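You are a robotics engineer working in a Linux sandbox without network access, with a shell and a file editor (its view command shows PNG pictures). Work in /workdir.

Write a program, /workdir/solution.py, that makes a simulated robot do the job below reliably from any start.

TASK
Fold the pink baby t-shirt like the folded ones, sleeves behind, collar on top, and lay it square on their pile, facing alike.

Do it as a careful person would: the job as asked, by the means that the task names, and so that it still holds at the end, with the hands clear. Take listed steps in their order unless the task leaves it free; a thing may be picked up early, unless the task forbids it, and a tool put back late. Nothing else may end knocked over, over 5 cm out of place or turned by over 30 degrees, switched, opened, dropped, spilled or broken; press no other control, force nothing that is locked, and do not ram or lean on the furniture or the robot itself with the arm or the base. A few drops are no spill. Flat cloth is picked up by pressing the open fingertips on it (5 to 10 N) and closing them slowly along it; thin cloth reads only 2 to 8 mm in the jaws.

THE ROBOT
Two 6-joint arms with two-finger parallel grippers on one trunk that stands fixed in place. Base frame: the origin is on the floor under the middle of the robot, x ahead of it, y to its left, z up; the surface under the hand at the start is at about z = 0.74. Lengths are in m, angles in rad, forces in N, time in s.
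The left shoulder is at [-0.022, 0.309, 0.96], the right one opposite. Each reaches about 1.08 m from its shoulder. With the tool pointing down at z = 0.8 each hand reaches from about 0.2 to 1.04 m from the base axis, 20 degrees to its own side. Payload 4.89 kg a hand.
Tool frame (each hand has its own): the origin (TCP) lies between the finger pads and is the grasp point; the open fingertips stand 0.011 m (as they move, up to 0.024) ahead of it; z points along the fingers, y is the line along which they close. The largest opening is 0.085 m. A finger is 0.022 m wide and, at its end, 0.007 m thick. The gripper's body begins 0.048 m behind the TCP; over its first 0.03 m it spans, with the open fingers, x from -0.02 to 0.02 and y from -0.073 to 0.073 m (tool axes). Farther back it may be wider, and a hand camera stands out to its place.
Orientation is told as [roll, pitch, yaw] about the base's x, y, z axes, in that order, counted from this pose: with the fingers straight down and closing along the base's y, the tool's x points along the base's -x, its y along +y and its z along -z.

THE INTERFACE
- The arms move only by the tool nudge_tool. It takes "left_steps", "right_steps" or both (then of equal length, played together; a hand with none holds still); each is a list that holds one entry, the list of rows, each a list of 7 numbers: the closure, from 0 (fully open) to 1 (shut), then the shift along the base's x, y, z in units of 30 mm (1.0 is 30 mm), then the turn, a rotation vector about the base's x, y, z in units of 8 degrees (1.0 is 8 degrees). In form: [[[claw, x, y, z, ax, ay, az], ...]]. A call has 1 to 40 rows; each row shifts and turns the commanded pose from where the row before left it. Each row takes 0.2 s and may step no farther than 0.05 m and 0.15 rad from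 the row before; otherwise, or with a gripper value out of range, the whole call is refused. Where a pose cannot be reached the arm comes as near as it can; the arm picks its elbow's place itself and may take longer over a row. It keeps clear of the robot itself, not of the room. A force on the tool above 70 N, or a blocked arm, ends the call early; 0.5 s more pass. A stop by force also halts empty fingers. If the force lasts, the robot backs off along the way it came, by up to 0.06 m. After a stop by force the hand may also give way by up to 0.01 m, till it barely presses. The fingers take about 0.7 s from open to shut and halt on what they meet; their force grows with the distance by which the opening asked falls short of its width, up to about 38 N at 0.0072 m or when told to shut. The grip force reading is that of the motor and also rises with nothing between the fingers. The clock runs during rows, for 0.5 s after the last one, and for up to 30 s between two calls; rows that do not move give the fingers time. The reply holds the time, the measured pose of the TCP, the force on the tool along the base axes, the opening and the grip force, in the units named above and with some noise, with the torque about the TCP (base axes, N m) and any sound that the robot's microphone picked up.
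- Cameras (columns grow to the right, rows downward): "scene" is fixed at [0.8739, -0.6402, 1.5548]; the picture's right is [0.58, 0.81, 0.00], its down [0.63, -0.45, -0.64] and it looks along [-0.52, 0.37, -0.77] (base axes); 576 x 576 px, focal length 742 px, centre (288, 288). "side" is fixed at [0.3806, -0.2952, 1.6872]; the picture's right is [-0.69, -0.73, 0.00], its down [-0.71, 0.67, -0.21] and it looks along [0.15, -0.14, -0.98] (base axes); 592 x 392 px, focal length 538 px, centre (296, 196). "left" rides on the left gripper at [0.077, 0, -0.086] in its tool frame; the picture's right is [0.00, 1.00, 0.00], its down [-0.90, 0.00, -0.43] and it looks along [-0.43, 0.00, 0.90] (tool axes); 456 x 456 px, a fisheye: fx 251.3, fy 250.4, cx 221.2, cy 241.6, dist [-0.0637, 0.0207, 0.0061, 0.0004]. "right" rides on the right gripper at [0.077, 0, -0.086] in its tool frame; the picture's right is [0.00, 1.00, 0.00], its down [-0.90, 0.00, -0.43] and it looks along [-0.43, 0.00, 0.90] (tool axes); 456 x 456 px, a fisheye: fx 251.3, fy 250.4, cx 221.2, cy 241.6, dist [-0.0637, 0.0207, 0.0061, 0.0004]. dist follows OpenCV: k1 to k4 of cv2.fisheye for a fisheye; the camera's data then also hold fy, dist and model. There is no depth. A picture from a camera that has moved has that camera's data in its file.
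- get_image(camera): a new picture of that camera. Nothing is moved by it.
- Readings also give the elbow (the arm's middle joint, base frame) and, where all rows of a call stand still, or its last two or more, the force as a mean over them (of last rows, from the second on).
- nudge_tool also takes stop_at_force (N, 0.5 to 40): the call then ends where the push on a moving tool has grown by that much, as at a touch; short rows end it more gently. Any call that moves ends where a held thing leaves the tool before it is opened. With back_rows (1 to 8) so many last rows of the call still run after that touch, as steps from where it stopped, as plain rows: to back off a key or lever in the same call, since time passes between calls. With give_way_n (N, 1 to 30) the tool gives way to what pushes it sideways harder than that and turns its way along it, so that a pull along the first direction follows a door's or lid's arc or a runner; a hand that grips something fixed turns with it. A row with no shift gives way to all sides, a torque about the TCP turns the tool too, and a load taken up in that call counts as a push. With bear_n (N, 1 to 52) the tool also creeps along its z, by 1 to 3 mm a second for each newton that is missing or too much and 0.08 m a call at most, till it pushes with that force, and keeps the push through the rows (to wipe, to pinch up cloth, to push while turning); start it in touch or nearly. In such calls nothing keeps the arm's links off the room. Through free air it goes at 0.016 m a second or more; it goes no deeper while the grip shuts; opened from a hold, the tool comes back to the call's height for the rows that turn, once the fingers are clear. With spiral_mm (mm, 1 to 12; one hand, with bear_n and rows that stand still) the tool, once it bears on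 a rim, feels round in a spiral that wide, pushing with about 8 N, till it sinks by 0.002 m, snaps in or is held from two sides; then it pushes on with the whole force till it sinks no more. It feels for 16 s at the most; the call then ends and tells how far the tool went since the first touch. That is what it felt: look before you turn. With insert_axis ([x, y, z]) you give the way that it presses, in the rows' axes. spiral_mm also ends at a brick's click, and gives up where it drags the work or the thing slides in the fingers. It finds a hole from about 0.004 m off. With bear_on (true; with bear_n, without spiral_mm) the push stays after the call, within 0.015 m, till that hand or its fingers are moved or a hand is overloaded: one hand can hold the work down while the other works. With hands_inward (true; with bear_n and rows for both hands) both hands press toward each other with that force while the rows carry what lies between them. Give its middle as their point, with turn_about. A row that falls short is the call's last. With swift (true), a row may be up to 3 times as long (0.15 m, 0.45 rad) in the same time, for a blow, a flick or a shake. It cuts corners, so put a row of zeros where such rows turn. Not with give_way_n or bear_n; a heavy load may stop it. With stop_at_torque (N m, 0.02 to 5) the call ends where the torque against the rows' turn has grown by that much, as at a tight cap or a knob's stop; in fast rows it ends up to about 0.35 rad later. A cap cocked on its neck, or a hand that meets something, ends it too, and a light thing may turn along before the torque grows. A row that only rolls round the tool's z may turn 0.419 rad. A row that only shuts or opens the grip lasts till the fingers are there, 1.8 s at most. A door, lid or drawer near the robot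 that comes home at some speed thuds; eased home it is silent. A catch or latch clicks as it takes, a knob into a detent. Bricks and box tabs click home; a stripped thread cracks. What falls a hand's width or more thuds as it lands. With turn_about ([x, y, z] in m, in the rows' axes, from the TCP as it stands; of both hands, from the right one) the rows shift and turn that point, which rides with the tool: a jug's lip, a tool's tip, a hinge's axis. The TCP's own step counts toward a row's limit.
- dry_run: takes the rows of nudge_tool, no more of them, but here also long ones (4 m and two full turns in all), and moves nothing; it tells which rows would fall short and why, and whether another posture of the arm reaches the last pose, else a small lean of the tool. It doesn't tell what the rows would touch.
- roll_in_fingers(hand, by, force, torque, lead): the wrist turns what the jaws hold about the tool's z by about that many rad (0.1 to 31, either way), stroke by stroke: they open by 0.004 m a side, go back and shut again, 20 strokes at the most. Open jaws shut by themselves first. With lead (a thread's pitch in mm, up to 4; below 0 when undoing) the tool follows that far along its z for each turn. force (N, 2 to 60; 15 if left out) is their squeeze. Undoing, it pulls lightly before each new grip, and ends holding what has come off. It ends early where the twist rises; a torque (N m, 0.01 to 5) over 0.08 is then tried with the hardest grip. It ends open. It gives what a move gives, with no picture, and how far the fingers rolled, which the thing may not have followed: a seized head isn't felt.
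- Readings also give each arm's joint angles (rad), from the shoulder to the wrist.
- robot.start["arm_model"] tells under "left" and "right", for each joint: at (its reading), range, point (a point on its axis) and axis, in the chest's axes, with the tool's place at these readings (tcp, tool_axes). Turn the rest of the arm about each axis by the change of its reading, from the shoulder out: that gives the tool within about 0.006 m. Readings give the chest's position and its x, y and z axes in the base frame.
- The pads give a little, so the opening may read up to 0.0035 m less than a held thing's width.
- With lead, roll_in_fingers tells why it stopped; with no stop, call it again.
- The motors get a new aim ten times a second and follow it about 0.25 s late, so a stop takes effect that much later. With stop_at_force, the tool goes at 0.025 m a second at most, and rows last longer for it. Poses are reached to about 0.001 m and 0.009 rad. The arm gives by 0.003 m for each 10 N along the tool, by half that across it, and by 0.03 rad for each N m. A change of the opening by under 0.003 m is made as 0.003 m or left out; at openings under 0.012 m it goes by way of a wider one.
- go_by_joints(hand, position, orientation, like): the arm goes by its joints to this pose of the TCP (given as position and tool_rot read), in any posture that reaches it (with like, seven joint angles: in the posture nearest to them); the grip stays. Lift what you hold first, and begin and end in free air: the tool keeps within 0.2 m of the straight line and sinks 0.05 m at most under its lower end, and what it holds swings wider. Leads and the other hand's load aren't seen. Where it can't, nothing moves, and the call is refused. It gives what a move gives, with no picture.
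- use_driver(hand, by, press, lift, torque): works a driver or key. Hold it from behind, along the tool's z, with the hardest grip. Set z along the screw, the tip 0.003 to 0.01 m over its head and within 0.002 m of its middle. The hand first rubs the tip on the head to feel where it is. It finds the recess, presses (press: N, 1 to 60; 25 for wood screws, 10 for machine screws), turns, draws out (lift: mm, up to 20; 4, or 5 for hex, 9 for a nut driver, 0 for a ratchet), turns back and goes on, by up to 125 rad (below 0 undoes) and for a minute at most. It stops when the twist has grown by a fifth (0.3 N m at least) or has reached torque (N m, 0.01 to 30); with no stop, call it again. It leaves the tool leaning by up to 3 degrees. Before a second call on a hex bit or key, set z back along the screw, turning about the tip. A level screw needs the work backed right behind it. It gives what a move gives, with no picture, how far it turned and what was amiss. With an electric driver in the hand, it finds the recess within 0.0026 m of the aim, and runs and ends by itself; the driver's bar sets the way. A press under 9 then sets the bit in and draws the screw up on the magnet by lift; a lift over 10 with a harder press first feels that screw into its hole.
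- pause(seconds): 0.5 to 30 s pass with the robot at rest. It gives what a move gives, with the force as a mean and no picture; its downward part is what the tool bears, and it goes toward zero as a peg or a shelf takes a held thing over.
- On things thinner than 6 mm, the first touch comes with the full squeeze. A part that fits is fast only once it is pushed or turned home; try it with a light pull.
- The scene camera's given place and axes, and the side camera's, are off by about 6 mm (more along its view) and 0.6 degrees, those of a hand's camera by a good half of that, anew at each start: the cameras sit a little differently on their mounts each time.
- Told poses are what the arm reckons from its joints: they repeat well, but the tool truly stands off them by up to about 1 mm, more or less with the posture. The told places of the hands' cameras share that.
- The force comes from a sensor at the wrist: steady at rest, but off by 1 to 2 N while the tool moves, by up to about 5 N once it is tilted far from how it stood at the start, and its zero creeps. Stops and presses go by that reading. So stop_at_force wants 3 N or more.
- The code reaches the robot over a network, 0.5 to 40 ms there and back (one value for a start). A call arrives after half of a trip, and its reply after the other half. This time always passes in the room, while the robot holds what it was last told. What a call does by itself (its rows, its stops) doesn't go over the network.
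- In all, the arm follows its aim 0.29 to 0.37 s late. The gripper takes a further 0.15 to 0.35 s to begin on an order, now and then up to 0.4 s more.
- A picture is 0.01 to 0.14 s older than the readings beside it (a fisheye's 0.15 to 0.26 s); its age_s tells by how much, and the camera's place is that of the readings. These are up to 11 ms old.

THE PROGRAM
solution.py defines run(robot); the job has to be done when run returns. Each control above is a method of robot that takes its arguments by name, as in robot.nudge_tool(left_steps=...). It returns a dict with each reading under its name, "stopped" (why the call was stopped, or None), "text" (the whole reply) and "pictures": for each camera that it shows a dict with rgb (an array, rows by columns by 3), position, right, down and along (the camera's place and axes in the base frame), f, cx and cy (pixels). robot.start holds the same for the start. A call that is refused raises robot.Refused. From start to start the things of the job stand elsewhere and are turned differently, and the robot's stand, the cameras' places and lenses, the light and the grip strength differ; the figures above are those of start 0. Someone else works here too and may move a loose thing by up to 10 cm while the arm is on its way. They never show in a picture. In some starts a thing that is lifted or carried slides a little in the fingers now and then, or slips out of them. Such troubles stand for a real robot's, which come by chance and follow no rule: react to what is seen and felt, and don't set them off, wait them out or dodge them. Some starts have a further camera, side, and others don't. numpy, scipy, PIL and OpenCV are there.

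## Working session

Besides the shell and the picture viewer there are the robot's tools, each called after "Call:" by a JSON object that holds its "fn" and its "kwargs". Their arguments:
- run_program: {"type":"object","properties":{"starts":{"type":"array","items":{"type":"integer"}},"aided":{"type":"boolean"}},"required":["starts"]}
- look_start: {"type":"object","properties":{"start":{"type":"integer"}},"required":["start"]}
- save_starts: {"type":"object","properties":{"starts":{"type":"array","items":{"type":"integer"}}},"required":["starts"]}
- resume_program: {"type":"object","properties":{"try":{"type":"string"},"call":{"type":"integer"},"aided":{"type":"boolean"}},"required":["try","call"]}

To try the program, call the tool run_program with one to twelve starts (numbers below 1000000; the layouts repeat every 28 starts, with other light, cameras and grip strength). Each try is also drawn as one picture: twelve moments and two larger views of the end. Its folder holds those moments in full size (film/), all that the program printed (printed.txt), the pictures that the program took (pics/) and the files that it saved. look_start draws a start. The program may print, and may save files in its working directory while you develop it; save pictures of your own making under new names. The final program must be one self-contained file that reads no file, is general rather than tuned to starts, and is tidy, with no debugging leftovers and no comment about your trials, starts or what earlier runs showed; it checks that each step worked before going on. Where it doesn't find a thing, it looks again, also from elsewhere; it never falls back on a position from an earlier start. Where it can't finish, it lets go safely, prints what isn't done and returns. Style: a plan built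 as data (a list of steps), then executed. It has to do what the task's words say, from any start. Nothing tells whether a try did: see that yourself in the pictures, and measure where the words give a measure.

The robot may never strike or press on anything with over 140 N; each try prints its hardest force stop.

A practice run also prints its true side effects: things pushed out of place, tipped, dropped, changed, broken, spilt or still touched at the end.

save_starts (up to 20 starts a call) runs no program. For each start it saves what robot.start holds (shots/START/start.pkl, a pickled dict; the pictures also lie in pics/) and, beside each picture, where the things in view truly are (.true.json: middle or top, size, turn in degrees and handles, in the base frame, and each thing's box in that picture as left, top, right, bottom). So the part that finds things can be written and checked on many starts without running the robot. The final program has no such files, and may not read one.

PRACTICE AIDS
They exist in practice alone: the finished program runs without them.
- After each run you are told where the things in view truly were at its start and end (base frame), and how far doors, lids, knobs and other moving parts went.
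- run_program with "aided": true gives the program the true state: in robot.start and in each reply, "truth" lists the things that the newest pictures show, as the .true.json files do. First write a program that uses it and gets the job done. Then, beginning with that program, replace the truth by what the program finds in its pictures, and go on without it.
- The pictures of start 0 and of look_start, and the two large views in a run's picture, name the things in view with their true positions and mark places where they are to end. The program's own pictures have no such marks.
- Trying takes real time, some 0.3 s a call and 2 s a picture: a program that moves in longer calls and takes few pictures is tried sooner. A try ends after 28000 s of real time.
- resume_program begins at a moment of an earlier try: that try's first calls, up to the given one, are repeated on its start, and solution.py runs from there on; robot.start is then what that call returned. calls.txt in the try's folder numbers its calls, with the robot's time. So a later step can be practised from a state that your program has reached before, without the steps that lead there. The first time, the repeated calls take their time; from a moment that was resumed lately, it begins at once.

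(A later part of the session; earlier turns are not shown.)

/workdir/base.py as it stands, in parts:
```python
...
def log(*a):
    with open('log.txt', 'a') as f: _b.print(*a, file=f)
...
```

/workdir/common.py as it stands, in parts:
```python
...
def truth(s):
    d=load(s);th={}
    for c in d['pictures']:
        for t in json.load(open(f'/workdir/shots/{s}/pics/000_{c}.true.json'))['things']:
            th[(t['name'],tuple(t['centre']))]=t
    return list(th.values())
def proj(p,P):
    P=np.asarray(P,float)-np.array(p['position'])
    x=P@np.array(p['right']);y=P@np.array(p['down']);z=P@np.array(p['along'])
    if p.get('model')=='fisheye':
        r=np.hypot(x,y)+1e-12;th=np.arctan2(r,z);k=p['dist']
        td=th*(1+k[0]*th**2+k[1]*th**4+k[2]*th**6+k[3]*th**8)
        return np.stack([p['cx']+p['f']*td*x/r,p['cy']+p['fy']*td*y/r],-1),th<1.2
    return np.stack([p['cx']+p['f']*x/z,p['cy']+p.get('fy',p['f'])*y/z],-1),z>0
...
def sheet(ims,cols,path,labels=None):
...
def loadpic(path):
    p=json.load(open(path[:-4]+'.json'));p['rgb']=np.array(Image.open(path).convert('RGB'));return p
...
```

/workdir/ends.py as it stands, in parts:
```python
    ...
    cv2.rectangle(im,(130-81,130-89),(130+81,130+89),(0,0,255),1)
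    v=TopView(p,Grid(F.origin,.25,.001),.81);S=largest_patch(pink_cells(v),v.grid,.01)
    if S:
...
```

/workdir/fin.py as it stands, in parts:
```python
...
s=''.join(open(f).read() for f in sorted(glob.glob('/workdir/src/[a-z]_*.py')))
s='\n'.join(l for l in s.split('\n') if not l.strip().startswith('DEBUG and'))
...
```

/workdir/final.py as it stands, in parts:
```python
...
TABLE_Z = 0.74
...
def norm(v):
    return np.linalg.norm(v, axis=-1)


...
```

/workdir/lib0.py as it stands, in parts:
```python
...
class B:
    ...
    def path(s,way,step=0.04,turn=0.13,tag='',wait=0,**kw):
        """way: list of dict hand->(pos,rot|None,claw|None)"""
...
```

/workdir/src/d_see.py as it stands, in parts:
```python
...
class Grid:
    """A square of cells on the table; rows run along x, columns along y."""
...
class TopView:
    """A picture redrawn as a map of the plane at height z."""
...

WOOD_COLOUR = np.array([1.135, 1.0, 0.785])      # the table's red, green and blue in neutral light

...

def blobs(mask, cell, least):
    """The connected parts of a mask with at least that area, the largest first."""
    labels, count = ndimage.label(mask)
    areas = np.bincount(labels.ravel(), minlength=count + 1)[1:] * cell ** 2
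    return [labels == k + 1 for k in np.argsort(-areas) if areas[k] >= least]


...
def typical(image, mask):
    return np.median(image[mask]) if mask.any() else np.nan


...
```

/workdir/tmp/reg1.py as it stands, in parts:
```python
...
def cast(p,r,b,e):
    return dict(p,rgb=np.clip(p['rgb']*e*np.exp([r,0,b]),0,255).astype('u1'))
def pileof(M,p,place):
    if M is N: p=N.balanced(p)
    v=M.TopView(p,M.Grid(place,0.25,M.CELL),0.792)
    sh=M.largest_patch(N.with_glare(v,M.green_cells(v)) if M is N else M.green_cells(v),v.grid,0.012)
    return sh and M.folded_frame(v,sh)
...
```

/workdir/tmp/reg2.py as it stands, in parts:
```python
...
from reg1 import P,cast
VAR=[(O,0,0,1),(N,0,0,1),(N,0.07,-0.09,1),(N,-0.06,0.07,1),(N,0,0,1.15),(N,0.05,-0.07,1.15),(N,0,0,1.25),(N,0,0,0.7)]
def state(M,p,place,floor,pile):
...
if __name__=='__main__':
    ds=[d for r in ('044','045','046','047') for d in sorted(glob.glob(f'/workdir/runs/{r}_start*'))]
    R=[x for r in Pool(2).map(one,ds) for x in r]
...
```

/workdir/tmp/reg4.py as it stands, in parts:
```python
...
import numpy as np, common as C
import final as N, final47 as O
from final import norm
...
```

```bash
cd /workdir; cp final.py tmp/final49.py; python - <<'E'
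p='src/d_see.py'; s=open(p).read()
old=s[s.index("WOOD_COLOUR ="):s.index("def blobs(")]
new='''WOOD_TINT = np.array([0.127, -0.244])      # the table's red and blue in neutral light


def balanced(picture):
    """The picture with the gain that takes out its colour cast, read off the commonest colour near the table's."""
    view = TopView(picture, Grid((0.75, 0.0), 0.5, 0.008), TABLE_Z)
    casts = np.stack([view.red, view.blue], -1)[view.bright > 85] - WOOD_TINT
    edges = np.arange(-0.405, 0.41, 0.01)
    votes = np.histogram2d(*casts.T, bins=edges, weights=np.exp(-(norm(casts) / 0.22) ** 2))[0]
    if votes.sum() < 100:
        return picture
    red, blue = edges[list(ndimage.maximum_position(ndimage.gaussian_filter(votes, 2.5)))] + 0.005
    return dict(picture, gain=np.exp([-red, 0.0, -blue]))


'''
open(p,'w').write(s.replace(old,new))
E
./mk.sh; python fin.py; cat > tmp/g2.py <<'E'
import sys,glob; sys.path.insert(0,'/workdir'); sys.path.insert(0,'/workdir/tmp')
import numpy as np, common as C, final as N, final49 as O, cv2
from multiprocessing import Pool
from reg1 import cast
def g(M,p):
    x=M.balanced(p).get('gain'); return np.full(2,np.nan) if x is None else -np.log(x[[0,2]])
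V=[(-0.2,0.06),(0.2,-0.06),(0.1,0.15),(-0.1,-0.15),(0.1,-0.18),(-0.1,0.18)]
def one(f):
    p=C.loadpic(f); a,b=g(O,p),g(N,p)
    errs=[]
    if np.isfinite(b).all() and ('shots' not in f):
        for v in V:
            d=np.array(v)-b
            errs.append(np.abs(g(N,cast(p,*d,np.exp(-max(d.max(),0))))-v).max())
    gr=cv2.cvtColor(p['rgb'],cv2.COLOR_RGB2GRAY).astype('f4')
    vw=N.TopView(p,N.Grid((0.75,0),0.25,0.008),0.74)
    return f,a,b,errs,p['position'][2],np.percentile(vw.bright,75),np.median(np.abs(gr-cv2.blur(gr,(3,3)))[gr>90]) if (gr>90).any() else 0
if __name__=='__main__':
    fs=sorted(glob.glob('/workdir/shots/*/pics/*.png')+glob.glob('/workdir/runs/04[679]_*/pics/*.png'))
    R=Pool(2).map(one,fs); np.set_printoptions(suppress=True,linewidth=150)
    A=np.array([r[1] for r in R]);B=np.array([r[2] for r in R])
    print(len(R),'none old',np.isnan(A[:,0]).sum(),'new',np.isnan(B[:,0]).sum())
    D=np.abs(A-B).max(1); print('diff',np.nanpercentile(D,[50,95,99,100]).round(3))
    for k in np.argsort(-np.nan_to_num(D))[:8]: print(R[k][0][9:],A[k].round(2),B[k].round(2),round(R[k][4],2))
    print('casts',np.nanpercentile(B,[0,1,50,99,100],axis=0).round(2).tolist())
    for lo,hi in ((0,1.0),(1.14,1.2)):
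        E=np.array([r[3] for r in R if r[3] and lo<r[4]<hi]); print(lo,len(E),'bad',(E>0.05).sum(0),'none',np.isnan(E).sum(0))
    S=[r for r in R if 'shots' in r[0] and ('left' in r[0] or 'right' in r[0])]
    pick=sorted(S,key=lambda r:-np.nan_to_num(N.norm(r[2])))[:5]+sorted(S,key=lambda r:r[5])[:5]+sorted(S,key=lambda r:-r[6])[:5]
    C.sheet([cv2.resize(C.loadpic(r[0])['rgb'],(300,300),interpolation=cv2.INTER_AREA) for r in pick],5,'/workdir/tmp/a.png',[r[0].split('/')[3]+r[0][-9:-4]+' %.2f %.2f %d %.1f'%(*r[2],r[5],r[6]) for r in pick])
E
python -W ignore tmp/g2.py
```

```text
1299 lines
1221 none old 7 new 4
diff [0.004 0.008 0.013 0.032]
runs/049_start207/pics/066_left.png [-0.2   0.06] [-0.2   0.09] 0.9
runs/049_start207/pics/016_left.png [-0.19  0.06] [-0.2   0.09] 0.92
shots/10/pics/000_side.png [-0.12  0.05] [-0.12  0.03] 1.63
runs/049_start207/pics/002_left.png [-0.19  0.06] [-0.2   0.08] 1.16
runs/049_start207/pics/063_left.png [-0.19  0.06] [-0.2   0.08] 1.16
runs/049_start207/pics/082_left.png [-0.19  0.06] [-0.2   0.08] 1.16
runs/049_start207/pics/004_left.png [-0.19  0.06] [-0.2   0.08] 1.16
runs/049_start207/pics/049_left.png [-0.19  0.06] [-0.2   0.08] 0.92
casts [[-0.2, -0.13], [-0.1, -0.12], [0.01, -0.01], [0.08, 0.09], [0.16, 0.12]]
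0 279 bad [ 0  0  0  8 10  0] none [3 3 3 0 0 3]
1.14 343 bad [ 0  0  0  0 18  0] none [0 0 0 0 0 0]
```

View /workdir/tmp/a.png

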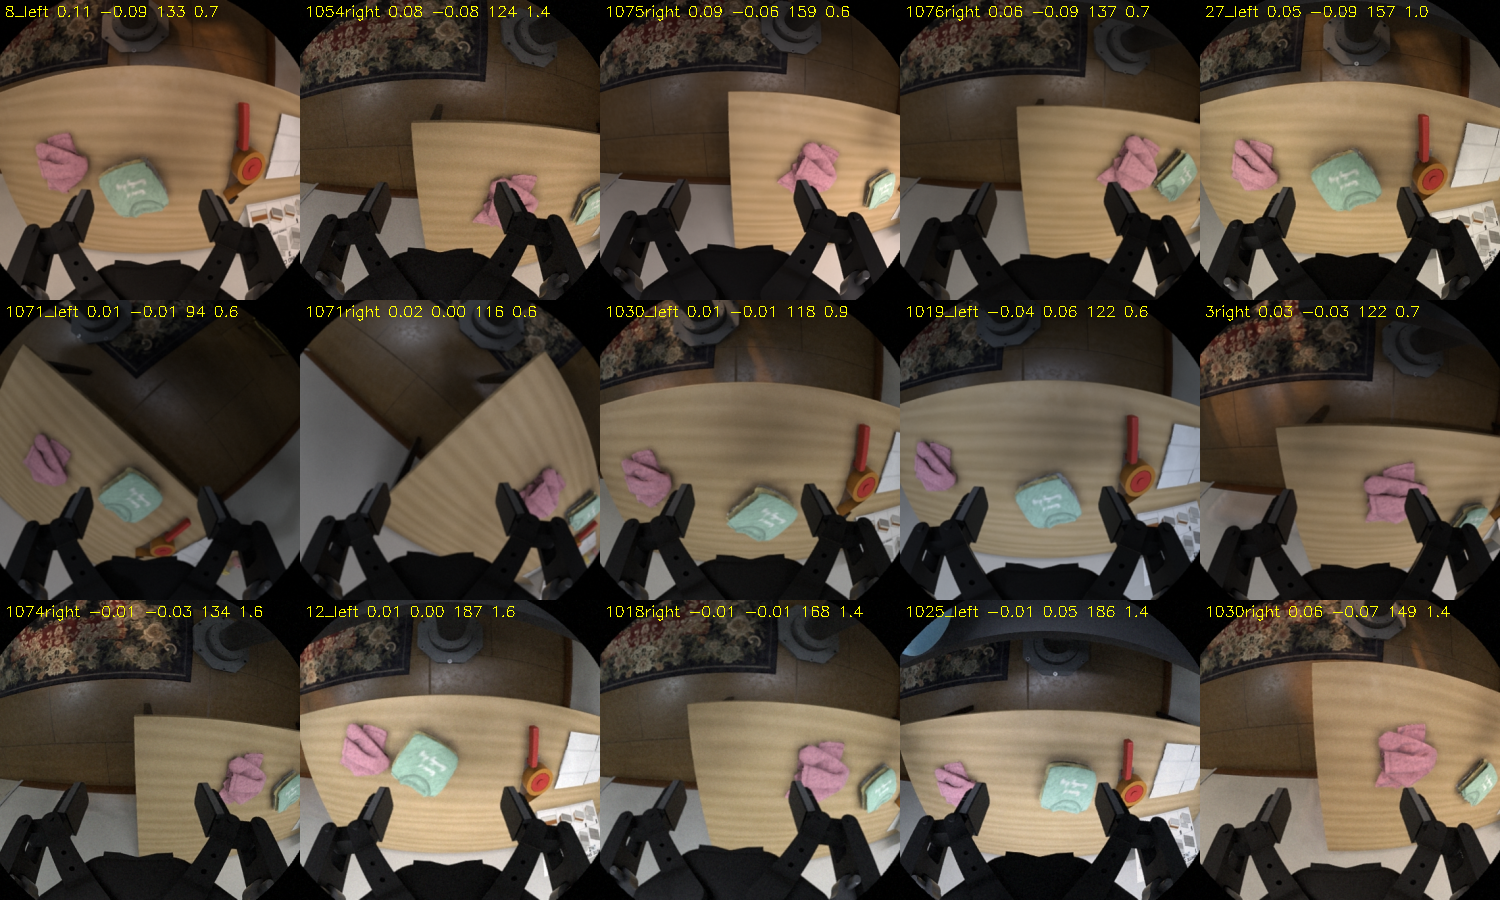

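```bash
cd /workdir; python - <<'E'
p='src/d_see.py'; s=open(p).read()
old=s[s.index("WOOD_TINT ="):s.index("def blobs(")]
new='''WOOD_TINT, WOOD_BRIGHT = np.array([0.127, -0.244]), 155      # the table in neutral light


def balanced(picture):
    """The picture with the gain that makes its light neutral, read off the commonest colour near the table's."""
    view = TopView(picture, Grid((0.75, 0.0), 0.5, 0.008), TABLE_Z)
    lit = view.bright > max(0.45 * np.percentile(view.bright, 98), 40)
    casts = np.stack([view.red, view.blue], -1)[lit] - WOOD_TINT
    edges = np.arange(-0.405, 0.41, 0.01)
    votes = np.histogram2d(*casts.T, bins=edges, weights=np.exp(-(norm(casts) / 0.25) ** 2))[0]
    if votes.sum() < 200:
        return picture
    red, blue = edges[list(ndimage.maximum_position(ndimage.gaussian_filter(votes, 2.5)))] + 0.005
    level = typical(view.bright[lit], norm(casts - [red, blue]) < 0.06)
    return dict(picture, gain=WOOD_BRIGHT / level * np.exp([-red, 0.0, -blue]))


'''
open(p,'w').write(s.replace(old,new))
E
./mk.sh; python fin.py; sed -i 's/else -np.log(x\[\[0,2\]\])/else -np.log(x[[0,2]]\/x[1])/' tmp/g2.py; python -W ignore tmp/g2.py;  sed -i 's/^VAR=.*/VAR=[(0,0,1),(0.08,-0.1,1),(-0.15,0.08,1),(0,0,1.15),(0,0,0.5),(0,0,1.3)]/' tmp/reg1.py; python -W ignore tmp/reg1.py | grep -v old; sed -i "s/(N,0,0,1.25),(N,0,0,0.7)\]/(N,-0.18,0.06,1),(N,0,0,0.55)]/; s/'044','045','046','047'/'044','045','046','047','049'/; s/final47 as O/final49 as O/; s/if M is N: p=N.balanced(p)/p=M.balanced(p)/" tmp/reg2.py; python -W ignore tmp/reg2.py; python -W ignore tmp/reg4.py
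```

```text
1301 lines
1221 none old 7 new 6
diff [0.004 0.008 0.013 0.032]
runs/049_start207/pics/066_left.png [-0.2   0.06] [-0.2   0.09] 0.9
runs/049_start207/pics/016_left.png [-0.19  0.06] [-0.2   0.09] 0.92
runs/049_start207/pics/002_left.png [-0.19  0.06] [-0.2   0.08] 1.16
runs/049_start207/pics/063_left.png [-0.19  0.06] [-0.2   0.08] 1.16
runs/049_start207/pics/082_left.png [-0.19  0.06] [-0.2   0.08] 1.16
runs/049_start207/pics/004_left.png [-0.19  0.06] [-0.2   0.08] 1.16
runs/049_start207/pics/049_left.png [-0.19  0.06] [-0.2   0.08] 0.92
runs/049_start207/pics/033_left.png [-0.19  0.06] [-0.2   0.08] 0.92
casts [[-0.2, -0.13], [-0.1, -0.12], [0.01, -0.01], [0.08, 0.09], [0.16, 0.12]]
0 277 bad [0 0 0 7 2 0] none [2 3 2 0 1 3]
1.14 343 bad [0 0 0 0 5 0] none [0 0 0 0 0 0]
83
green G [153.21713257 202.87666321 238.59084473 246.81534088 253.93757629]
new (0, 0, 1) lost 0 err mm [ 3.7  8.  10.7] deg [-0.2  0.5  1.5] []
new (0.08, -0.1, 1) lost 0 err mm [ 3.7  8.  10.7] deg [-0.2  0.5  1.5] []
new (-0.15, 0.08, 1) lost 0 err mm [ 3.7  8.  10.6] deg [-0.2  0.5  1.5] []
new (0, 0, 1.15) lost 0 err mm [ 3.7  8.  10.7] deg [-0.2  0.5  1.5] []
new (0, 0, 0.5) lost 0 err mm [ 3.7  8.  10.6] deg [-0.2  0.5  1.5] []
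new (0, 0, 1.3) lost 0 err mm [ 3.8  8.  10.6] deg [-0.2  0.5  1.7] []
293 (array([-1,  0,  1,  2,  3,  8,  9]), array([30, 61, 55, 54, 54,  1, 38]))
(0, 0, 1) area [-0.001  0.     0.001] print [0.  0.  0.2] green [0. 0.] []
(0.07, -0.09, 1) area [-0.009 -0.     0.02 ] print [0.1 1.1 1.7] green [0.     0.0002] [('045_start143/pics/218_right.png', -1, 0), ('045_start164/pics/013_right.png', 0, None), ('045_start164/pics/031_right.png', 1, None), ('045_start164/pics/046_right.png', 2, None), ('045_start164/pics/061_right.png', 3, None), ('045_start164/pics/096_right.png', -1, None), ('045_start164/pics/111_right.png', -1, None), ('045_start164/pics/113_right.png', -1, None), ('045_start164/pics/126_right.png', -1, None), ('045_start164/pics/139_right.png', 0, None), ('045_start164/pics/152_right.png', 1, None), ('045_start164/pics/165_right.png', 2, None), ('045_start164/pics/177_right.png', 3, None)]
(-0.06, 0.07, 1) area [-0.014 -0.     0.001] print [0.1 0.1 0.3] green [0. 0.] []
(0, 0, 1.15) area [-0.106  0.     0.021] print [ 0.5  1.9 50. ] green [0. 0.] [('044_start130/pics/056_right.png', 2, 1)]
(0.05, -0.07, 1.15) area [-0.01   0.     0.026] print [0.8 2.6 3.1] green [0.     0.0001] [('045_start164/pics/031_right.png', 1, None), ('045_start164/pics/046_right.png', 2, None), ('045_start164/pics/096_right.png', -1, 0), ('045_start164/pics/139_right.png', 0, None), ('045_start164/pics/165_right.png', 2, None)]
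(-0.18, 0.06, 1) area [-0.02 -0.    0.  ] print [0.1 0.2 0.3] green [0.     0.0001] []
(0, 0, 0.55) area [-0.019 -0.     0.001] print [0.1 0.2 0.3] green [0. 0.] []
190
old pink none [] far [] [16. 25.]
old green none [] far [(130, 774)] [ 9. 20.]
new pink none [] far [] [16. 26.]
new green none [] far [] [ 9. 19.]
room lost/gained [[0.     0.    ]
 [0.0016 0.0013]
 [0.0057 0.087 ]]
hover 520 0.9788461538461538 [0.    0.002 0.014 0.746] [(np.float64(0.3380547686496695), True, '/workdir/runs/049_start207/pics/016_left.png'), (np.float64(0.46281260149399156), True, '/workdir/runs/049_start207/pics/033_left.png'), (np.float64(0.7457549857549858), True, '/workdir/runs/049_start207/pics/049_left.png')]
```

```bash
cd /workdir; python - <<'E'
p='src/d_see.py'; s=open(p).read()
old=s[s.index("def balanced("):s.index("def blobs(")]
new='''def balanced(picture):
    """The picture with the gain that makes its light neutral, read off the table: the commonest yellowish colour."""
    view = TopView(picture, Grid((0.75, 0.0), 0.5, 0.008), TABLE_Z)
    casts = np.stack([view.red, view.blue], -1) - WOOD_TINT
    lit = (view.bright > max(0.45 * np.percentile(view.bright, 98), 40)) & (norm(casts) < 0.3)
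    if lit.sum() < 200:
        return picture
    edges = np.arange(-0.305, 0.31, 0.01)
    votes = np.histogram2d(*casts[lit].T, bins=edges, weights=np.exp(-5 * casts[lit][:, 1]))[0]
    red, blue = edges[list(ndimage.maximum_position(ndimage.gaussian_filter(votes, 2.5, mode="constant")))] + 0.005
    level = typical(view.bright, lit & (norm(casts - [red, blue]) < 0.06))
    return dict(picture, gain=WOOD_BRIGHT / level * np.exp([-red, 0.0, -blue]))


'''
open(p,'w').write(s.replace(old,new))
E
./mk.sh; python fin.py; python -W ignore tmp/g2.py;  python -W ignore tmp/reg1.py | grep -v old;  python -W ignore tmp/reg2.py; python -W ignore tmp/reg4.py
```

```text
1301 lines
1221 none old 7 new 7
diff [0.004 0.012 0.019 0.032]
runs/049_start207/pics/066_left.png [-0.2   0.06] [-0.2   0.09] 0.9
runs/049_start207/pics/016_left.png [-0.19  0.06] [-0.2   0.09] 0.92
runs/047_start198/pics/082_left.png [ 0.05 -0.03] [ 0.06 -0.06] 1.16
shots/10/pics/000_side.png [-0.12  0.05] [-0.12  0.03] 1.63
runs/047_start198/pics/004_left.png [ 0.05 -0.04] [ 0.06 -0.06] 1.16
runs/047_start198/pics/002_left.png [ 0.05 -0.04] [ 0.06 -0.06] 1.16
runs/049_start207/pics/002_left.png [-0.19  0.06] [-0.2   0.08] 1.16
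runs/049_start207/pics/063_left.png [-0.19  0.06] [-0.2   0.08] 1.16
casts [[-0.2, -0.13], [-0.1, -0.13], [0.01, -0.02], [0.08, 0.09], [0.17, 0.12]]
0 276 bad [0 0 0 0 0 0] none [0 0 0 0 0 0]
1.14 343 bad [0 0 0 0 0 0] none [0 0 0 0 0 0]
83
green G [153.21713257 202.87666321 238.59084473 246.81534088 253.93757629]
new (0, 0, 1) lost 0 err mm [ 3.7  8.  10.7] deg [-0.2  0.5  1.5] []
new (0.08, -0.1, 1) lost 0 err mm [ 3.7  8.  10.6] deg [-0.2  0.5  1.5] []
new (-0.15, 0.08, 1) lost 1 err mm [ 3.7  8.  10.6] deg [-0.2  0.5  1.5] [207]
new (0, 0, 1.15) lost 0 err mm [ 3.7  8.  10.7] deg [-0.2  0.5  1.5] []
new (0, 0, 0.5) lost 0 err mm [ 3.7  8.  10.6] deg [-0.2  0.5  1.5] []
new (0, 0, 1.3) lost 0 err mm [ 3.9  8.  10.6] deg [-0.2  0.5  1.7] []
293 (array([-1,  0,  1,  2,  3,  8,  9]), array([30, 61, 55, 54, 54,  1, 38]))
(0, 0, 1) area [-0.001  0.     0.001] print [0.  0.  0.2] green [0. 0.] []
(0.07, -0.09, 1) area [-0.01 -0.    0.02] print [0.1 1.  1.7] green [0.     0.0002] [('045_start143/pics/218_right.png', -1, 0)]
(-0.06, 0.07, 1) area [-0.014 -0.     0.001] print [0.1 0.1 0.3] green [0. 0.] []
(0, 0, 1.15) area [-0.106  0.     0.021] print [ 0.5  1.9 50. ] green [0. 0.] [('044_start130/pics/056_right.png', 2, 1)]
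(0.05, -0.07, 1.15) area [-0.01   0.     0.026] print [0.8 2.5 3.1] green [0.     0.0001] [('045_start164/pics/096_right.png', -1, 0)]
(-0.18, 0.06, 1) area [-0.02 -0.    0.  ] print [0.1 0.2 0.3] green [0.     0.0001] []
(0, 0, 0.55) area [-0.019  0.     0.001] print [0.1 0.2 0.3] green [0. 0.] []
190
old pink none [] far [] [16. 25.]
old green none [] far [(130, 774)] [ 9. 20.]
new pink none [] far [] [16. 26.]
new green none [] far [] [ 9. 19.]
room lost/gained [[0.0001 0.    ]
 [0.0016 0.0013]
 [0.0057 0.087 ]]
hover 520 0.9769230769230769 [0.    0.002 0.014 0.746] [(np.float64(0.3380547686496695), True, '/workdir/runs/049_start207/pics/016_left.png'), (np.float64(0.46281260149399156), True, '/workdir/runs/049_start207/pics/033_left.png'), (np.float64(0.7457549857549858), True, '/workdir/runs/049_start207/pics/049_left.png')]
```

```bash
cd /workdir; cp final.py solution.py; cp -r src src_v10; grep -n "DEBUG\|open(\|import " solution.py
```

```text
9:from collections import namedtuple
10:from functools import partial
11:from itertools import permutations, product
13:import cv2
14:import numpy as np
15:from scipy import ndimage
16:from scipy.optimize import least_squares
17:from scipy.spatial.transform import Rotation
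```

Call:
{"fn": "run_program", "kwargs": {"starts": [1071,1011,212,214,215,217,221,222,223,237,244,246]}}

```text
start 1071: the program ran to its end; ended at 193 s after 72 calls; force stops 0; side effects: none; picture: runs/053_start1071/film.png
truly, at the start (base frame, m): pink baby t-shirt middle [0.805, -0.015, 0.76], its own corners (two of the hem, then the upper outer ends) [[0.73, -0.02, 0.741], [0.758, -0.077, 0.744], [0.797, -0.127, 0.741], [0.782, 0.086, 0.743]], the middle of its top edge [0.826, -0.04, 0.741], 27% lying open; folded baby t-shirt middle [0.914, 0.274, 0.79], turned -135.0 degrees; folded baby t-shirt middle [0.911, 0.266, 0.77], turned -134.0 degrees; folded baby t-shirt middle [0.917, 0.267, 0.75], turned -136.0 degrees
truly, at the end (base frame, m): pink baby t-shirt middle [0.913, 0.271, 0.812], its own corners (two of the hem, then the upper outer ends) [[0.961, 0.229, 0.802], [0.892, 0.214, 0.813], [0.93, 0.279, 0.811], [0.908, 0.232, 0.802]], the middle of its top edge [0.963, 0.194, 0.802], 30% lying open
truly, parts that move: white shipping carton right bottom flap turns from 90 (shut) to 0 (open) degrees: -0 at the start, -0 to -0 on the way, -0 at the end; white shipping carton back bottom flap turns from 90 (shut) to 0 (open) degrees: 0 at the start, 0 to 0 on the way, 0 at the end; white shipping carton back wall turns from 90 (shut) to 0 (open) degrees: 178 at the start, 178 to 178 on the way, 178 at the end; white shipping carton back top flap turns from 90 (shut) to 0 (open) degrees: 0 at the start, 0 to 0 on the way, 0 at the end

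start 1011: the program ran to its end; ended at 179 s after 62 calls; force stops 0; side effects: none; picture: runs/053_start1011/film.png
truly, at the start (base frame, m): pink baby t-shirt middle [0.614, -0.329, 0.76], its own corners (two of the hem, then the upper outer ends) [[0.575, -0.394, 0.741], [0.637, -0.403, 0.744], [0.701, -0.399, 0.741], [0.517, -0.29, 0.743]], the middle of its top edge [0.646, -0.326, 0.741], 28% lying open; folded baby t-shirt middle [0.769, 0.029, 0.79], turned -94.0 degrees; folded baby t-shirt middle [0.77, 0.019, 0.77], turned -93.0 degrees; folded baby t-shirt middle [0.776, 0.022, 0.75], turned -96.0 degrees
truly, at the end (base frame, m): pink baby t-shirt middle [0.766, 0.03, 0.812], its own corners (two of the hem, then the upper outer ends) [[0.853, 0.046, 0.802], [0.813, -0.013, 0.808], [0.785, 0.057, 0.811], [0.791, -0.003, 0.801]], the middle of its top edge [0.853, 0.021, 0.807], 29% lying open; white shipping carton back bottom flap middle [0.534, 0.5, 0.75], turned to 0.0 degrees (shut 90.0, open 0.0); white shipping carton right bottom flap middle [0.538, 0.47, 0.744], turned to -0.0 degrees (shut 90.0, open 0.0); white shipping carton right wall middle [0.62, 0.47, 0.744], turned to 2.0 degrees (shut 90.0, open 0.0); white shipping carton back wall middle [0.62, 0.5, 0.75], turned to 178.0 degrees (shut 90.0, open 0.0); red tape gun middle [0.639, 0.264, 0.769], turned 10.0 degrees; white shipping carton right top flap middle [0.702, 0.47, 0.744], turned to -0.0 degrees (shut 90.0, open 0.0); white shipping carton back top flap middle [0.705, 0.5, 0.75], turned to 0.0 degrees (shut 90.0, open 0.0)
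truly, parts that move: white shipping carton right top flap turns from 90 (shut) to 0 (open) degrees: -0 at the start, -0 to -0 on the way, -0 at the end; white shipping carton back bottom flap turns from 90 (shut) to 0 (open) degrees: 0 at the start, 0 to 0 on the way, 0 at the end; white shipping carton right bottom flap turns from 90 (shut) to 0 (open) degrees: -0 at the start, -0 to -0 on the way, -0 at the end; white shipping carton right wall turns from 90 (shut) to 0 (open) degrees: 2 at the start, 2 to 2 on the way, 2 at the end; white shipping carton back wall turns from 90 (shut) to 0 (open) degrees: 178 at the start, 178 to 178 on the way, 178 at the end; white shipping carton back top flap turns from 90 (shut) to 0 (open) degrees: 0 at the start, 0 to 0 on the way, 0 at the end; white shipping carton left bottom flap turns from 90 (shut) to 0 (open) degrees: 0 at the start, 0 to 0 on the way, 0 at the end; white shipping carton front bottom flap turns from 90 (shut) to 0 (open) degrees: 0 at the start, 0 to 0 on the way, 0 at the end

start 212: the program ran to its end; ended at 168 s after 62 calls; force stops 0; side effects: none; picture: runs/053_start212/film.png
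truly, at the start (base frame, m): pink baby t-shirt middle [0.732, -0.203, 0.76], its own corners (two of the hem, then the upper outer ends) [[0.703, -0.273, 0.741], [0.767, -0.273, 0.744], [0.829, -0.259, 0.741], [0.631, -0.18, 0.743]], the middle of its top edge [0.764, -0.195, 0.741], 28% lying open; folded baby t-shirt middle [0.773, 0.126, 0.79], turned -72.0 degrees; folded baby t-shirt middle [0.778, 0.124, 0.77], turned -71.0 degrees; folded baby t-shirt middle [0.781, 0.132, 0.75], turned -73.0 degrees; red tape gun middle [0.739, 0.364, 0.769], turned 10.0 degrees
truly, at the end (base frame, m): pink baby t-shirt middle [0.768, 0.129, 0.813], its own corners (two of the hem, then the upper outer ends) [[0.819, 0.144, 0.802], [0.842, 0.109, 0.808], [0.768, 0.155, 0.812], [0.8, 0.105, 0.801]], the middle of its top edge [0.858, 0.148, 0.802], 30% lying open; white shipping carton right bottom flap middle [0.638, 0.57, 0.744], turned to -0.0 degrees (shut 90.0, open 0.0); white shipping carton back bottom flap middle [0.634, 0.6, 0.75], turned to 0.0 degrees (shut 90.0, open 0.0)
truly, parts that move: white shipping carton right bottom flap turns from 90 (shut) to 0 (open) degrees: -0 at the start, -0 to -0 on the way, -0 at the end; white shipping carton back bottom flap turns from 90 (shut) to 0 (open) degrees: 0 at the start, 0 to 0 on the way, 0 at the end

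start 214: the program ran to its end; ended at 172 s after 62 calls; force stops 0; side effects: none; picture: runs/053_start214/film.png
truly, at the start (base frame, m): pink baby t-shirt middle [0.747, -0.421, 0.76], its own corners (two of the hem, then the upper outer ends) [[0.687, -0.468, 0.741], [0.743, -0.499, 0.744], [0.804, -0.517, 0.741], [0.67, -0.351, 0.743]], the middle of its top edge [0.778, -0.43, 0.741], 28% lying open; folded baby t-shirt middle [0.804, -0.017, 0.79], turned -75.0 degrees; folded baby t-shirt middle [0.808, -0.019, 0.77], turned -74.0 degrees; folded baby t-shirt middle [0.812, -0.011, 0.75], turned -77.0 degrees; red tape gun middle [0.739, 0.214, 0.769], turned 10.0 degrees
truly, at the end (base frame, m): pink baby t-shirt middle [0.793, -0.012, 0.814], its own corners (two of the hem, then the upper outer ends) [[0.862, 0.034, 0.802], [0.859, -0.002, 0.802], [0.797, 0.016, 0.801], [0.804, -0.03, 0.823]], the middle of its top edge [0.881, -0.003, 0.806], 28% lying open; white shipping carton back bottom flap middle [0.634, 0.45, 0.75], turned to 0.0 degrees (shut 90.0, open 0.0); white shipping carton right bottom flap middle [0.638, 0.42, 0.744], turned to -0.0 degrees (shut 90.0, open 0.0); white shipping carton front bottom flap middle [0.634, 0.59, 0.741], turned to 0.0 degrees (shut 90.0, open 0.0); white shipping carton left bottom flap middle [0.638, 0.62, 0.747], turned to 0.0 degrees (shut 90.0, open 0.0); white shipping carton back wall middle [0.72, 0.45, 0.75], turned to 178.0 degrees (shut 90.0, open 0.0); white shipping carton right wall middle [0.72, 0.42, 0.744], turned to 2.0 degrees (shut 90.0, open 0.0)
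truly, parts that move: white shipping carton back bottom flap turns from 90 (shut) to 0 (open) degrees: 0 at the start, 0 to 0 on the way, 0 at the end; white shipping carton right bottom flap turns from 90 (shut) to 0 (open) degrees: -0 at the start, -0 to -0 on the way, -0 at the end; white shipping carton front bottom flap turns from 90 (shut) to 0 (open) degrees: 0 at the start, 0 to 0 on the way, 0 at the end; white shipping carton left bottom flap turns from 90 (shut) to 0 (open) degrees: 0 at the start, 0 to 0 on the way, 0 at the end; white shipping carton back wall turns from 90 (shut) to 0 (open) degrees: 178 at the start, 178 to 178 on the way, 178 at the end; white shipping carton right wall turns from 90 (shut) to 0 (open) degrees: 2 at the start, 2 to 2 on the way, 2 at the end; white shipping carton right top flap turns from 90 (shut) to 0 (open) degrees: -0 at the start, -0 to -0 on the way, -0 at the end; white shipping carton back top flap turns from 90 (shut) to 0 (open) degrees: 0 at the start, 0 to 0 on the way, 0 at the end

start 215: the program ran to its end; ended at 174 s after 62 calls; force stops 0; side effects: none; picture: runs/053_start215/film.png
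truly, at the start (base frame, m): pink baby t-shirt middle [0.746, -0.344, 0.76], its own corners (two of the hem, then the upper outer ends) [[0.72, -0.415, 0.741], [0.783, -0.412, 0.744], [0.845, -0.396, 0.741], [0.644, -0.325, 0.743]], the middle of its top edge [0.777, -0.335, 0.741], 28% lying open; folded baby t-shirt middle [0.667, -0.047, 0.79], turned -126.0 degrees; folded baby t-shirt middle [0.663, -0.054, 0.77], turned -125.0 degrees; folded baby t-shirt middle [0.67, -0.051, 0.75], turned -127.0 degrees
truly, at the end (base frame, m): pink baby t-shirt middle [0.664, -0.044, 0.812], its own corners (two of the hem, then the upper outer ends) [[0.732, -0.074, 0.802], [0.689, -0.113, 0.803], [0.684, -0.016, 0.813], [0.667, -0.082, 0.801]], the middle of its top edge [0.729, -0.107, 0.806], 30% lying open; white shipping carton back bottom flap middle [0.584, 0.45, 0.75], turned to 0.0 degrees (shut 90.0, open 0.0); white shipping carton right bottom flap middle [0.588, 0.42, 0.744], turned to -0.0 degrees (shut 90.0, open 0.0); white shipping carton front bottom flap middle [0.584, 0.59, 0.741], turned to 0.0 degrees (shut 90.0, open 0.0); white shipping carton back wall middle [0.67, 0.45, 0.75], turned to 178.0 degrees (shut 90.0, open 0.0); white shipping carton right wall middle [0.67, 0.42, 0.744], turned to 2.0 degrees (shut 90.0, open 0.0); white shipping carton left bottom flap middle [0.588, 0.62, 0.747], turned to 0.0 degrees (shut 90.0, open 0.0)
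truly, parts that move: white shipping carton back bottom flap turns from 90 (shut) to 0 (open) degrees: 0 at the start, 0 to 0 on the way, 0 at the end; white shipping carton right bottom flap turns from 90 (shut) to 0 (open) degrees: -0 at the start, -0 to -0 on the way, -0 at the end; white shipping carton front bottom flap turns from 90 (shut) to 0 (open) degrees: 0 at the start, 0 to 0 on the way, 0 at the end; white shipping carton back wall turns from 90 (shut) to 0 (open) degrees: 178 at the start, 178 to 178 on the way, 178 at the end; white shipping carton right wall turns from 90 (shut) to 0 (open) degrees: 2 at the start, 2 to 2 on the way, 2 at the end; white shipping carton left bottom flap turns from 90 (shut) to 0 (open) degrees: 0 at the start, 0 to 0 on the way, 0 at the end

start 217: the program ran to its end; ended at 165 s after 62 calls; force stops 0; side effects: none; picture: runs/053_start217/film.png
truly, at the start (base frame, m): pink baby t-shirt middle [0.763, -0.355, 0.76], its own corners (two of the hem, then the upper outer ends) [[0.716, -0.414, 0.741], [0.777, -0.431, 0.744], [0.841, -0.435, 0.741], [0.672, -0.305, 0.743]], the middle of its top edge [0.795, -0.356, 0.741], 28% lying open; folded baby t-shirt middle [0.76, -0.039, 0.79], turned -85.0 degrees; folded baby t-shirt middle [0.764, -0.043, 0.77], turned -84.0 degrees; folded baby t-shirt middle [0.769, -0.038, 0.75], turned -86.0 degrees; red tape gun middle [0.689, 0.264, 0.769], turned 10.0 degrees
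truly, at the end (base frame, m): pink baby t-shirt middle [0.752, -0.04, 0.812], its own corners (two of the hem, then the upper outer ends) [[0.822, -0.026, 0.802], [0.84, -0.085, 0.802], [0.755, -0.013, 0.809], [0.772, -0.071, 0.801]], the middle of its top edge [0.835, -0.036, 0.807], 29% lying open; white shipping carton back bottom flap middle [0.584, 0.5, 0.75], turned to 0.0 degrees (shut 90.0, open 0.0); white shipping carton right bottom flap middle [0.588, 0.47, 0.744], turned to -0.0 degrees (shut 90.0, open 0.0); white shipping carton right wall middle [0.67, 0.47, 0.744], turned to 2.0 degrees (shut 90.0, open 0.0); white shipping carton back wall middle [0.67, 0.5, 0.75], turned to 178.0 degrees (shut 90.0, open 0.0); white shipping carton front bottom flap middle [0.584, 0.64, 0.741], turned to 0.0 degrees (shut 90.0, open 0.0); white shipping carton left bottom flap middle [0.588, 0.67, 0.747], turned to 0.0 degrees (shut 90.0, open 0.0); red tape gun middle [0.689, 0.264, 0.769], turned 10.0 degrees
truly, parts that move: white shipping carton back bottom flap turns from 90 (shut) to 0 (open) degrees: 0 at the start, 0 to 0 on the way, 0 at the end; white shipping carton right bottom flap turns from 90 (shut) to 0 (open) degrees: -0 at the start, -0 to -0 on the way, -0 at the end; white shipping carton right wall turns from 90 (shut) to 0 (open) degrees: 2 at the start, 2 to 2 on the way, 2 at the end; white shipping carton back wall turns from 90 (shut) to 0 (open) degrees: 178 at the start, 178 to 178 on the way, 178 at the end; white shipping carton front bottom flap turns from 90 (shut) to 0 (open) degrees: 0 at the start, 0 to 0 on the way, 0 at the end; white shipping carton left bottom flap turns from 90 (shut) to 0 (open) degrees: 0 at the start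, 0 to 0 on the way, 0 at the end

start 221: the program ran to its end; ended at 182 s after 62 calls; force stops 0; side effects: none; picture: runs/053_start221/film.png
truly, at the start (base frame, m): pink baby t-shirt middle [0.788, -0.324, 0.76], its own corners (two of the hem, then the upper outer ends) [[0.733, -0.376, 0.741], [0.791, -0.402, 0.744], [0.853, -0.415, 0.741], [0.705, -0.261, 0.743]], the middle of its top edge [0.82, -0.33, 0.741], 28% lying open; folded baby t-shirt middle [0.838, 0.004, 0.79], turned -95.0 degrees; folded baby t-shirt middle [0.839, -0.007, 0.77], turned -94.0 degrees; folded baby t-shirt middle [0.844, -0.003, 0.75], turned -96.0 degrees
truly, at the end (base frame, m): pink baby t-shirt middle [0.842, 0.003, 0.812], its own corners (two of the hem, then the upper outer ends) [[0.924, 0.018, 0.802], [0.899, -0.037, 0.802], [0.852, 0.026, 0.805], [0.87, -0.022, 0.801]], the middle of its top edge [0.926, -0.012, 0.805], 30% lying open; white shipping carton right bottom flap middle [0.638, 0.52, 0.744], turned to -0.0 degrees (shut 90.0, open 0.0); white shipping carton back bottom flap middle [0.634, 0.55, 0.75], turned to 0.0 degrees (shut 90.0, open 0.0)
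truly, parts that move: white shipping carton right bottom flap turns from 90 (shut) to 0 (open) degrees: -0 at the start, -0 to -0 on the way, -0 at the end; white shipping carton back bottom flap turns from 90 (shut) to 0 (open) degrees: 0 at the start, 0 to 0 on the way, 0 at the end

start 222: the program ran to its end; ended at 153 s after 62 calls; force stops 0; side effects: none; picture: runs/053_start222/film.png
truly, at the start (base frame, m): pink baby t-shirt middle [0.655, -0.113, 0.76], its own corners (two of the hem, then the upper outer ends) [[0.592, -0.154, 0.741], [0.645, -0.189, 0.744], [0.704, -0.213, 0.741], [0.584, -0.036, 0.743]], the middle of its top edge [0.685, -0.123, 0.741], 28% lying open; folded baby t-shirt middle [0.733, 0.244, 0.79], turned -125.0 degrees; folded baby t-shirt middle [0.728, 0.237, 0.77], turned -124.0 degrees; folded baby t-shirt middle [0.736, 0.24, 0.75], turned -126.0 degrees; red tape gun middle [0.639, 0.514, 0.769], turned 10.0 degrees
truly, at the end (base frame, m): pink baby t-shirt middle [0.723, 0.252, 0.811], its own corners (two of the hem, then the upper outer ends) [[0.798, 0.235, 0.802], [0.756, 0.189, 0.812], [0.752, 0.266, 0.808], [0.712, 0.237, 0.801]], the middle of its top edge [0.792, 0.2, 0.818], 30% lying open; red tape gun middle [0.639, 0.514, 0.769], turned 10.0 degrees

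start 223: the program ran to its end; ended at 169 s after 62 calls; force stops 0; side effects: none; picture: runs/053_start223/film.png
truly, at the start (base frame, m): pink baby t-shirt middle [0.61, -0.374, 0.76], its own corners (two of the hem, then the upper outer ends) [[0.541, -0.405, 0.741], [0.587, -0.449, 0.744], [0.642, -0.481, 0.741], [0.552, -0.287, 0.743]], the middle of its top edge [0.638, -0.39, 0.741], 28% lying open; folded baby t-shirt middle [0.639, -0.072, 0.79], turned -63.0 degrees; folded baby t-shirt middle [0.643, -0.077, 0.77], turned -62.0 degrees; folded baby t-shirt middle [0.646, -0.067, 0.75], turned -64.0 degrees; red tape gun middle [0.589, 0.164, 0.769], turned 10.0 degrees
truly, at the end (base frame, m): pink baby t-shirt middle [0.636, -0.077, 0.812], its own corners (two of the hem, then the upper outer ends) [[0.68, -0.032, 0.804], [0.702, -0.076, 0.802], [0.625, -0.047, 0.809], [0.681, -0.081, 0.801]], the middle of its top edge [0.727, -0.044, 0.801], 31% lying open; white shipping carton back bottom flap middle [0.484, 0.4, 0.75], turned to 0.0 degrees (shut 90.0, open 0.0); white shipping carton right bottom flap middle [0.488, 0.37, 0.744], turned to -0.0 degrees (shut 90.0, open 0.0); white shipping carton back wall middle [0.57, 0.4, 0.75], turned to 178.0 degrees (shut 90.0, open 0.0); white shipping carton left bottom flap middle [0.488, 0.57, 0.747], turned to 0.0 degrees (shut 90.0, open 0.0); white shipping carton right wall middle [0.57, 0.37, 0.744], turned to 2.0 degrees (shut 90.0, open 0.0); white shipping carton left wall middle [0.57, 0.57, 0.747], turned to 2.0 degrees (shut 90.0, open 0.0); white shipping carton back top flap middle [0.655, 0.4, 0.75], turned to 0.0 degrees (shut 90.0, open 0.0); white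 shipping carton left top flap middle [0.652, 0.57, 0.747], turned to 0.0 degrees (shut 90.0, open 0.0); red tape gun middle [0.589, 0.164, 0.769], turned 10.0 degrees
truly, parts that move: white shipping carton back bottom flap turns from 90 (shut) to 0 (open) degrees: 0 at the start, 0 to 0 on the way, 0 at the end; white shipping carton right bottom flap turns from 90 (shut) to 0 (open) degrees: -0 at the start, -0 to -0 on the way, -0 at the end; white shipping carton back wall turns from 90 (shut) to 0 (open) degrees: 178 at the start, 178 to 178 on the way, 178 at the end; white shipping carton front bottom flap turns from 90 (shut) to 0 (open) degrees: 0 at the start, 0 to 0 on the way, 0 at the end; white shipping carton right wall turns from 90 (shut) to 0 (open) degrees: 2 at the start, 2 to 2 on the way, 2 at the end; white shipping carton left bottom flap turns from 90 (shut) to 0 (open) degrees: 0 at the start, 0 to 0 on the way, 0 at the end; white shipping carton left wall turns from 90 (shut) to 0 (open) degrees: 2 at the start, 2 to 2 on the way, 2 at the end; white shipping carton back top flap turns from 90 (shut) to 0 (open) degrees: 0 at the start, 0 to 0 on the way, 0 at the end

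start 237: the program ran to its end; ended at 172 s after 62 calls; force stops 0; side effects: none; picture: runs/053_start237/film.png
truly, at the start (base frame, m): pink baby t-shirt middle [0.726, -0.335, 0.76], its own corners (two of the hem, then the upper outer ends) [[0.7, -0.406, 0.741], [0.764, -0.403, 0.744], [0.825, -0.387, 0.741], [0.624, -0.316, 0.743]], the middle of its top edge [0.757, -0.326, 0.741], 28% lying open; folded baby t-shirt middle [0.628, -0.042, 0.79], turned -87.0 degrees; folded baby t-shirt middle [0.632, -0.047, 0.77], turned -86.0 degrees; folded baby t-shirt middle [0.637, -0.042, 0.75], turned -88.0 degrees
truly, at the end (base frame, m): pink baby t-shirt middle [0.623, -0.043, 0.812], its own corners (two of the hem, then the upper outer ends) [[0.698, -0.023, 0.802], [0.698, -0.07, 0.802], [0.637, -0.026, 0.811], [0.644, -0.073, 0.802]], the middle of its top edge [0.711, -0.044, 0.807], 29% lying open; white shipping carton back bottom flap middle [0.584, 0.45, 0.75], turned to 0.0 degrees (shut 90.0, open 0.0); white shipping carton right bottom flap middle [0.588, 0.42, 0.744], turned to -0.0 degrees (shut 90.0, open 0.0); white shipping carton front bottom flap middle [0.584, 0.59, 0.741], turned to 0.0 degrees (shut 90.0, open 0.0); white shipping carton back wall middle [0.67, 0.45, 0.75], turned to 178.0 degrees (shut 90.0, open 0.0); white shipping carton right wall middle [0.67, 0.42, 0.744], turned to 2.0 degrees (shut 90.0, open 0.0); white shipping carton left bottom flap middle [0.588, 0.62, 0.747], turned to 0.0 degrees (shut 90.0, open 0.0)
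truly, parts that move: white shipping carton back bottom flap turns from 90 (shut) to 0 (open) degrees: 0 at the start, 0 to 0 on the way, 0 at the end; white shipping carton right bottom flap turns from 90 (shut) to 0 (open) degrees: -0 at the start, -0 to -0 on the way, -0 at the end; white shipping carton front bottom flap turns from 90 (shut) to 0 (open) degrees: 0 at the start, 0 to 0 on the way, 0 at the end; white shipping carton back wall turns from 90 (shut) to 0 (open) degrees: 178 at the start, 178 to 178 on the way, 178 at the end; white shipping carton right wall turns from 90 (shut) to 0 (open) degrees: 2 at the start, 2 to 2 on the way, 2 at the end; white shipping carton left bottom flap turns from 90 (shut) to 0 (open) degrees: 0 at the start, 0 to 0 on the way, 0 at the end

start 244: the program ran to its end; ended at 199 s after 72 calls; force stops 0; side effects: none; picture: runs/053_start244/film.png
truly, at the start (base frame, m): pink baby t-shirt middle [0.804, -0.065, 0.76], its own corners (two of the hem, then the upper outer ends) [[0.758, -0.124, 0.741], [0.82, -0.14, 0.744], [0.883, -0.143, 0.741], [0.712, -0.016, 0.743]], the middle of its top edge [0.836, -0.065, 0.741], 28% lying open; folded baby t-shirt middle [0.845, 0.216, 0.79], turned -111.0 degrees; folded baby t-shirt middle [0.843, 0.2, 0.77], turned -110.0 degrees
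truly, at the end (base frame, m): pink baby t-shirt middle [0.836, 0.212, 0.812], its own corners (two of the hem, then the upper outer ends) [[0.908, 0.196, 0.802], [0.875, 0.141, 0.806], [0.845, 0.234, 0.81], [0.847, 0.183, 0.801]], the middle of its top edge [0.91, 0.167, 0.806], 30% lying open

start 246: the program ran to its end; ended at 197 s after 72 calls; force stops 0; side effects: none; picture: runs/053_start246/film.png
truly, at the start (base frame, m): pink baby t-shirt middle [0.775, -0.029, 0.76], its own corners (two of the hem, then the upper outer ends) [[0.73, -0.089, 0.741], [0.792, -0.104, 0.744], [0.855, -0.106, 0.741], [0.682, 0.019, 0.743]], the middle of its top edge [0.807, -0.028, 0.741], 28% lying open; folded baby t-shirt middle [0.872, 0.314, 0.79], turned -125.0 degrees; folded baby t-shirt middle [0.868, 0.307, 0.77], turned -124.0 degrees
truly, at the end (base frame, m): pink baby t-shirt middle [0.862, 0.319, 0.812], its own corners (two of the hem, then the upper outer ends) [[0.912, 0.286, 0.802], [0.9, 0.245, 0.802], [0.894, 0.331, 0.81], [0.856, 0.285, 0.801]], the middle of its top edge [0.931, 0.258, 0.802], 30% lying open
```

```bash
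cd /workdir; cat runs/053_*/printed.txt; sed -i 's/v=TopView(p,Grid(F.origin,.25,.001),.81)/v=TopView(balanced(p),Grid(F.origin,.25,.001),.81)/; s/S=largest_patch(pink_cells(v),/S=largest_patch(with_glare(v,pink_cells(v)),/' ends.py; python ends.py 53; cmp solution.py final.py && cmp solution.py runs/053_start246/solution.py && echo same; python - <<'E'
import sys,glob,cv2; sys.path.insert(0,'/workdir')
import numpy as np, common as C
from PIL import Image
ims=[];L=[]
for d in sorted(glob.glob('/workdir/runs/053_start*'),key=lambda d:int(d.split('start')[1])):
    s=int(d.split('start')[1]); T=[t for t in C.truth(s%28 if s%28 not in(7,22) else {7:1071,22:1030}[s%28]) if 'folded' in t['name']]
    p=C.loadpic(d+'/pics/000_scene.png'); im=np.array(Image.open(sorted(glob.glob(d+'/film/*'))[-1]).convert('RGB'))
    if not T: continue
    c=np.array(T[0]['centre'][:2]+[0.79]); uv,_=C.proj(p,c); uv=uv*im.shape[1]/p['rgb'].shape[1]
    r=int(0.16*p['f']/np.linalg.norm(c-p['position'])*im.shape[1]/p['rgb'].shape[1])
    if not(0<uv[0]<im.shape[1] and 0<uv[1]<im.shape[0]): continue
    ims.append(cv2.resize(cv2.getRectSubPix(im,(2*r,2*r),tuple(map(float,uv))),(300,300),interpolation=cv2.INTER_CUBIC));L.append(s)
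C.sheet(ims,5,'/workdir/tmp/b.png',L)
E
```

```text
212 s -93 96 n -81 87 n@-.07 (-74, 83) @0 (-81, 86) @.04 (-77, 85)
214 s -94 89 n -72 88 n@-.07 (-55, 85) @0 (-70, 87) @.04 (-70, 83)
215 s -91 98 n -79 83 n@-.07 (-70, 80) @0 (-78, 82) @.04 (-78, 80)
217 s -92 83 n -82 82 n@-.07 (-76, 79) @0 (-81, 82) @.04 (-79, 82)
221 s -82 101 n -84 84 n@-.07 (-80, 73) @0 (-82, 82) @.04 (-82, 83)
222 s -99 83 n -87 84 n@-.07 (-86, 84) @0 (-87, 83) @.04 (-85, 80)
223 s -96 96 n -86 77 n@-.07 (-83, 71) @0 (-86, 76) @.04 (-84, 77)
237 s -87 98 n -82 82 n@-.07 (-76, 79) @0 (-81, 81) @.04 (-79, 80)
244 s -93 86 n -96 76 n@-.07 (-85, 74) @0 (-94, 72) @.04 (-96, 67)
246 s -93 86 n -89 79 n@-.07 (-78, 77) @0 (-87, 74) @.04 (-89, 70)
1011 s -92 95 n -77 84 n@-.07 (-76, 77) @0 (-76, 82) @.04 (-74, 83)
1071 s -83 103 n -87 89 n@-.07 (-73, 65) @0 (-85, 82) @.04 (-84, 75)
same
```

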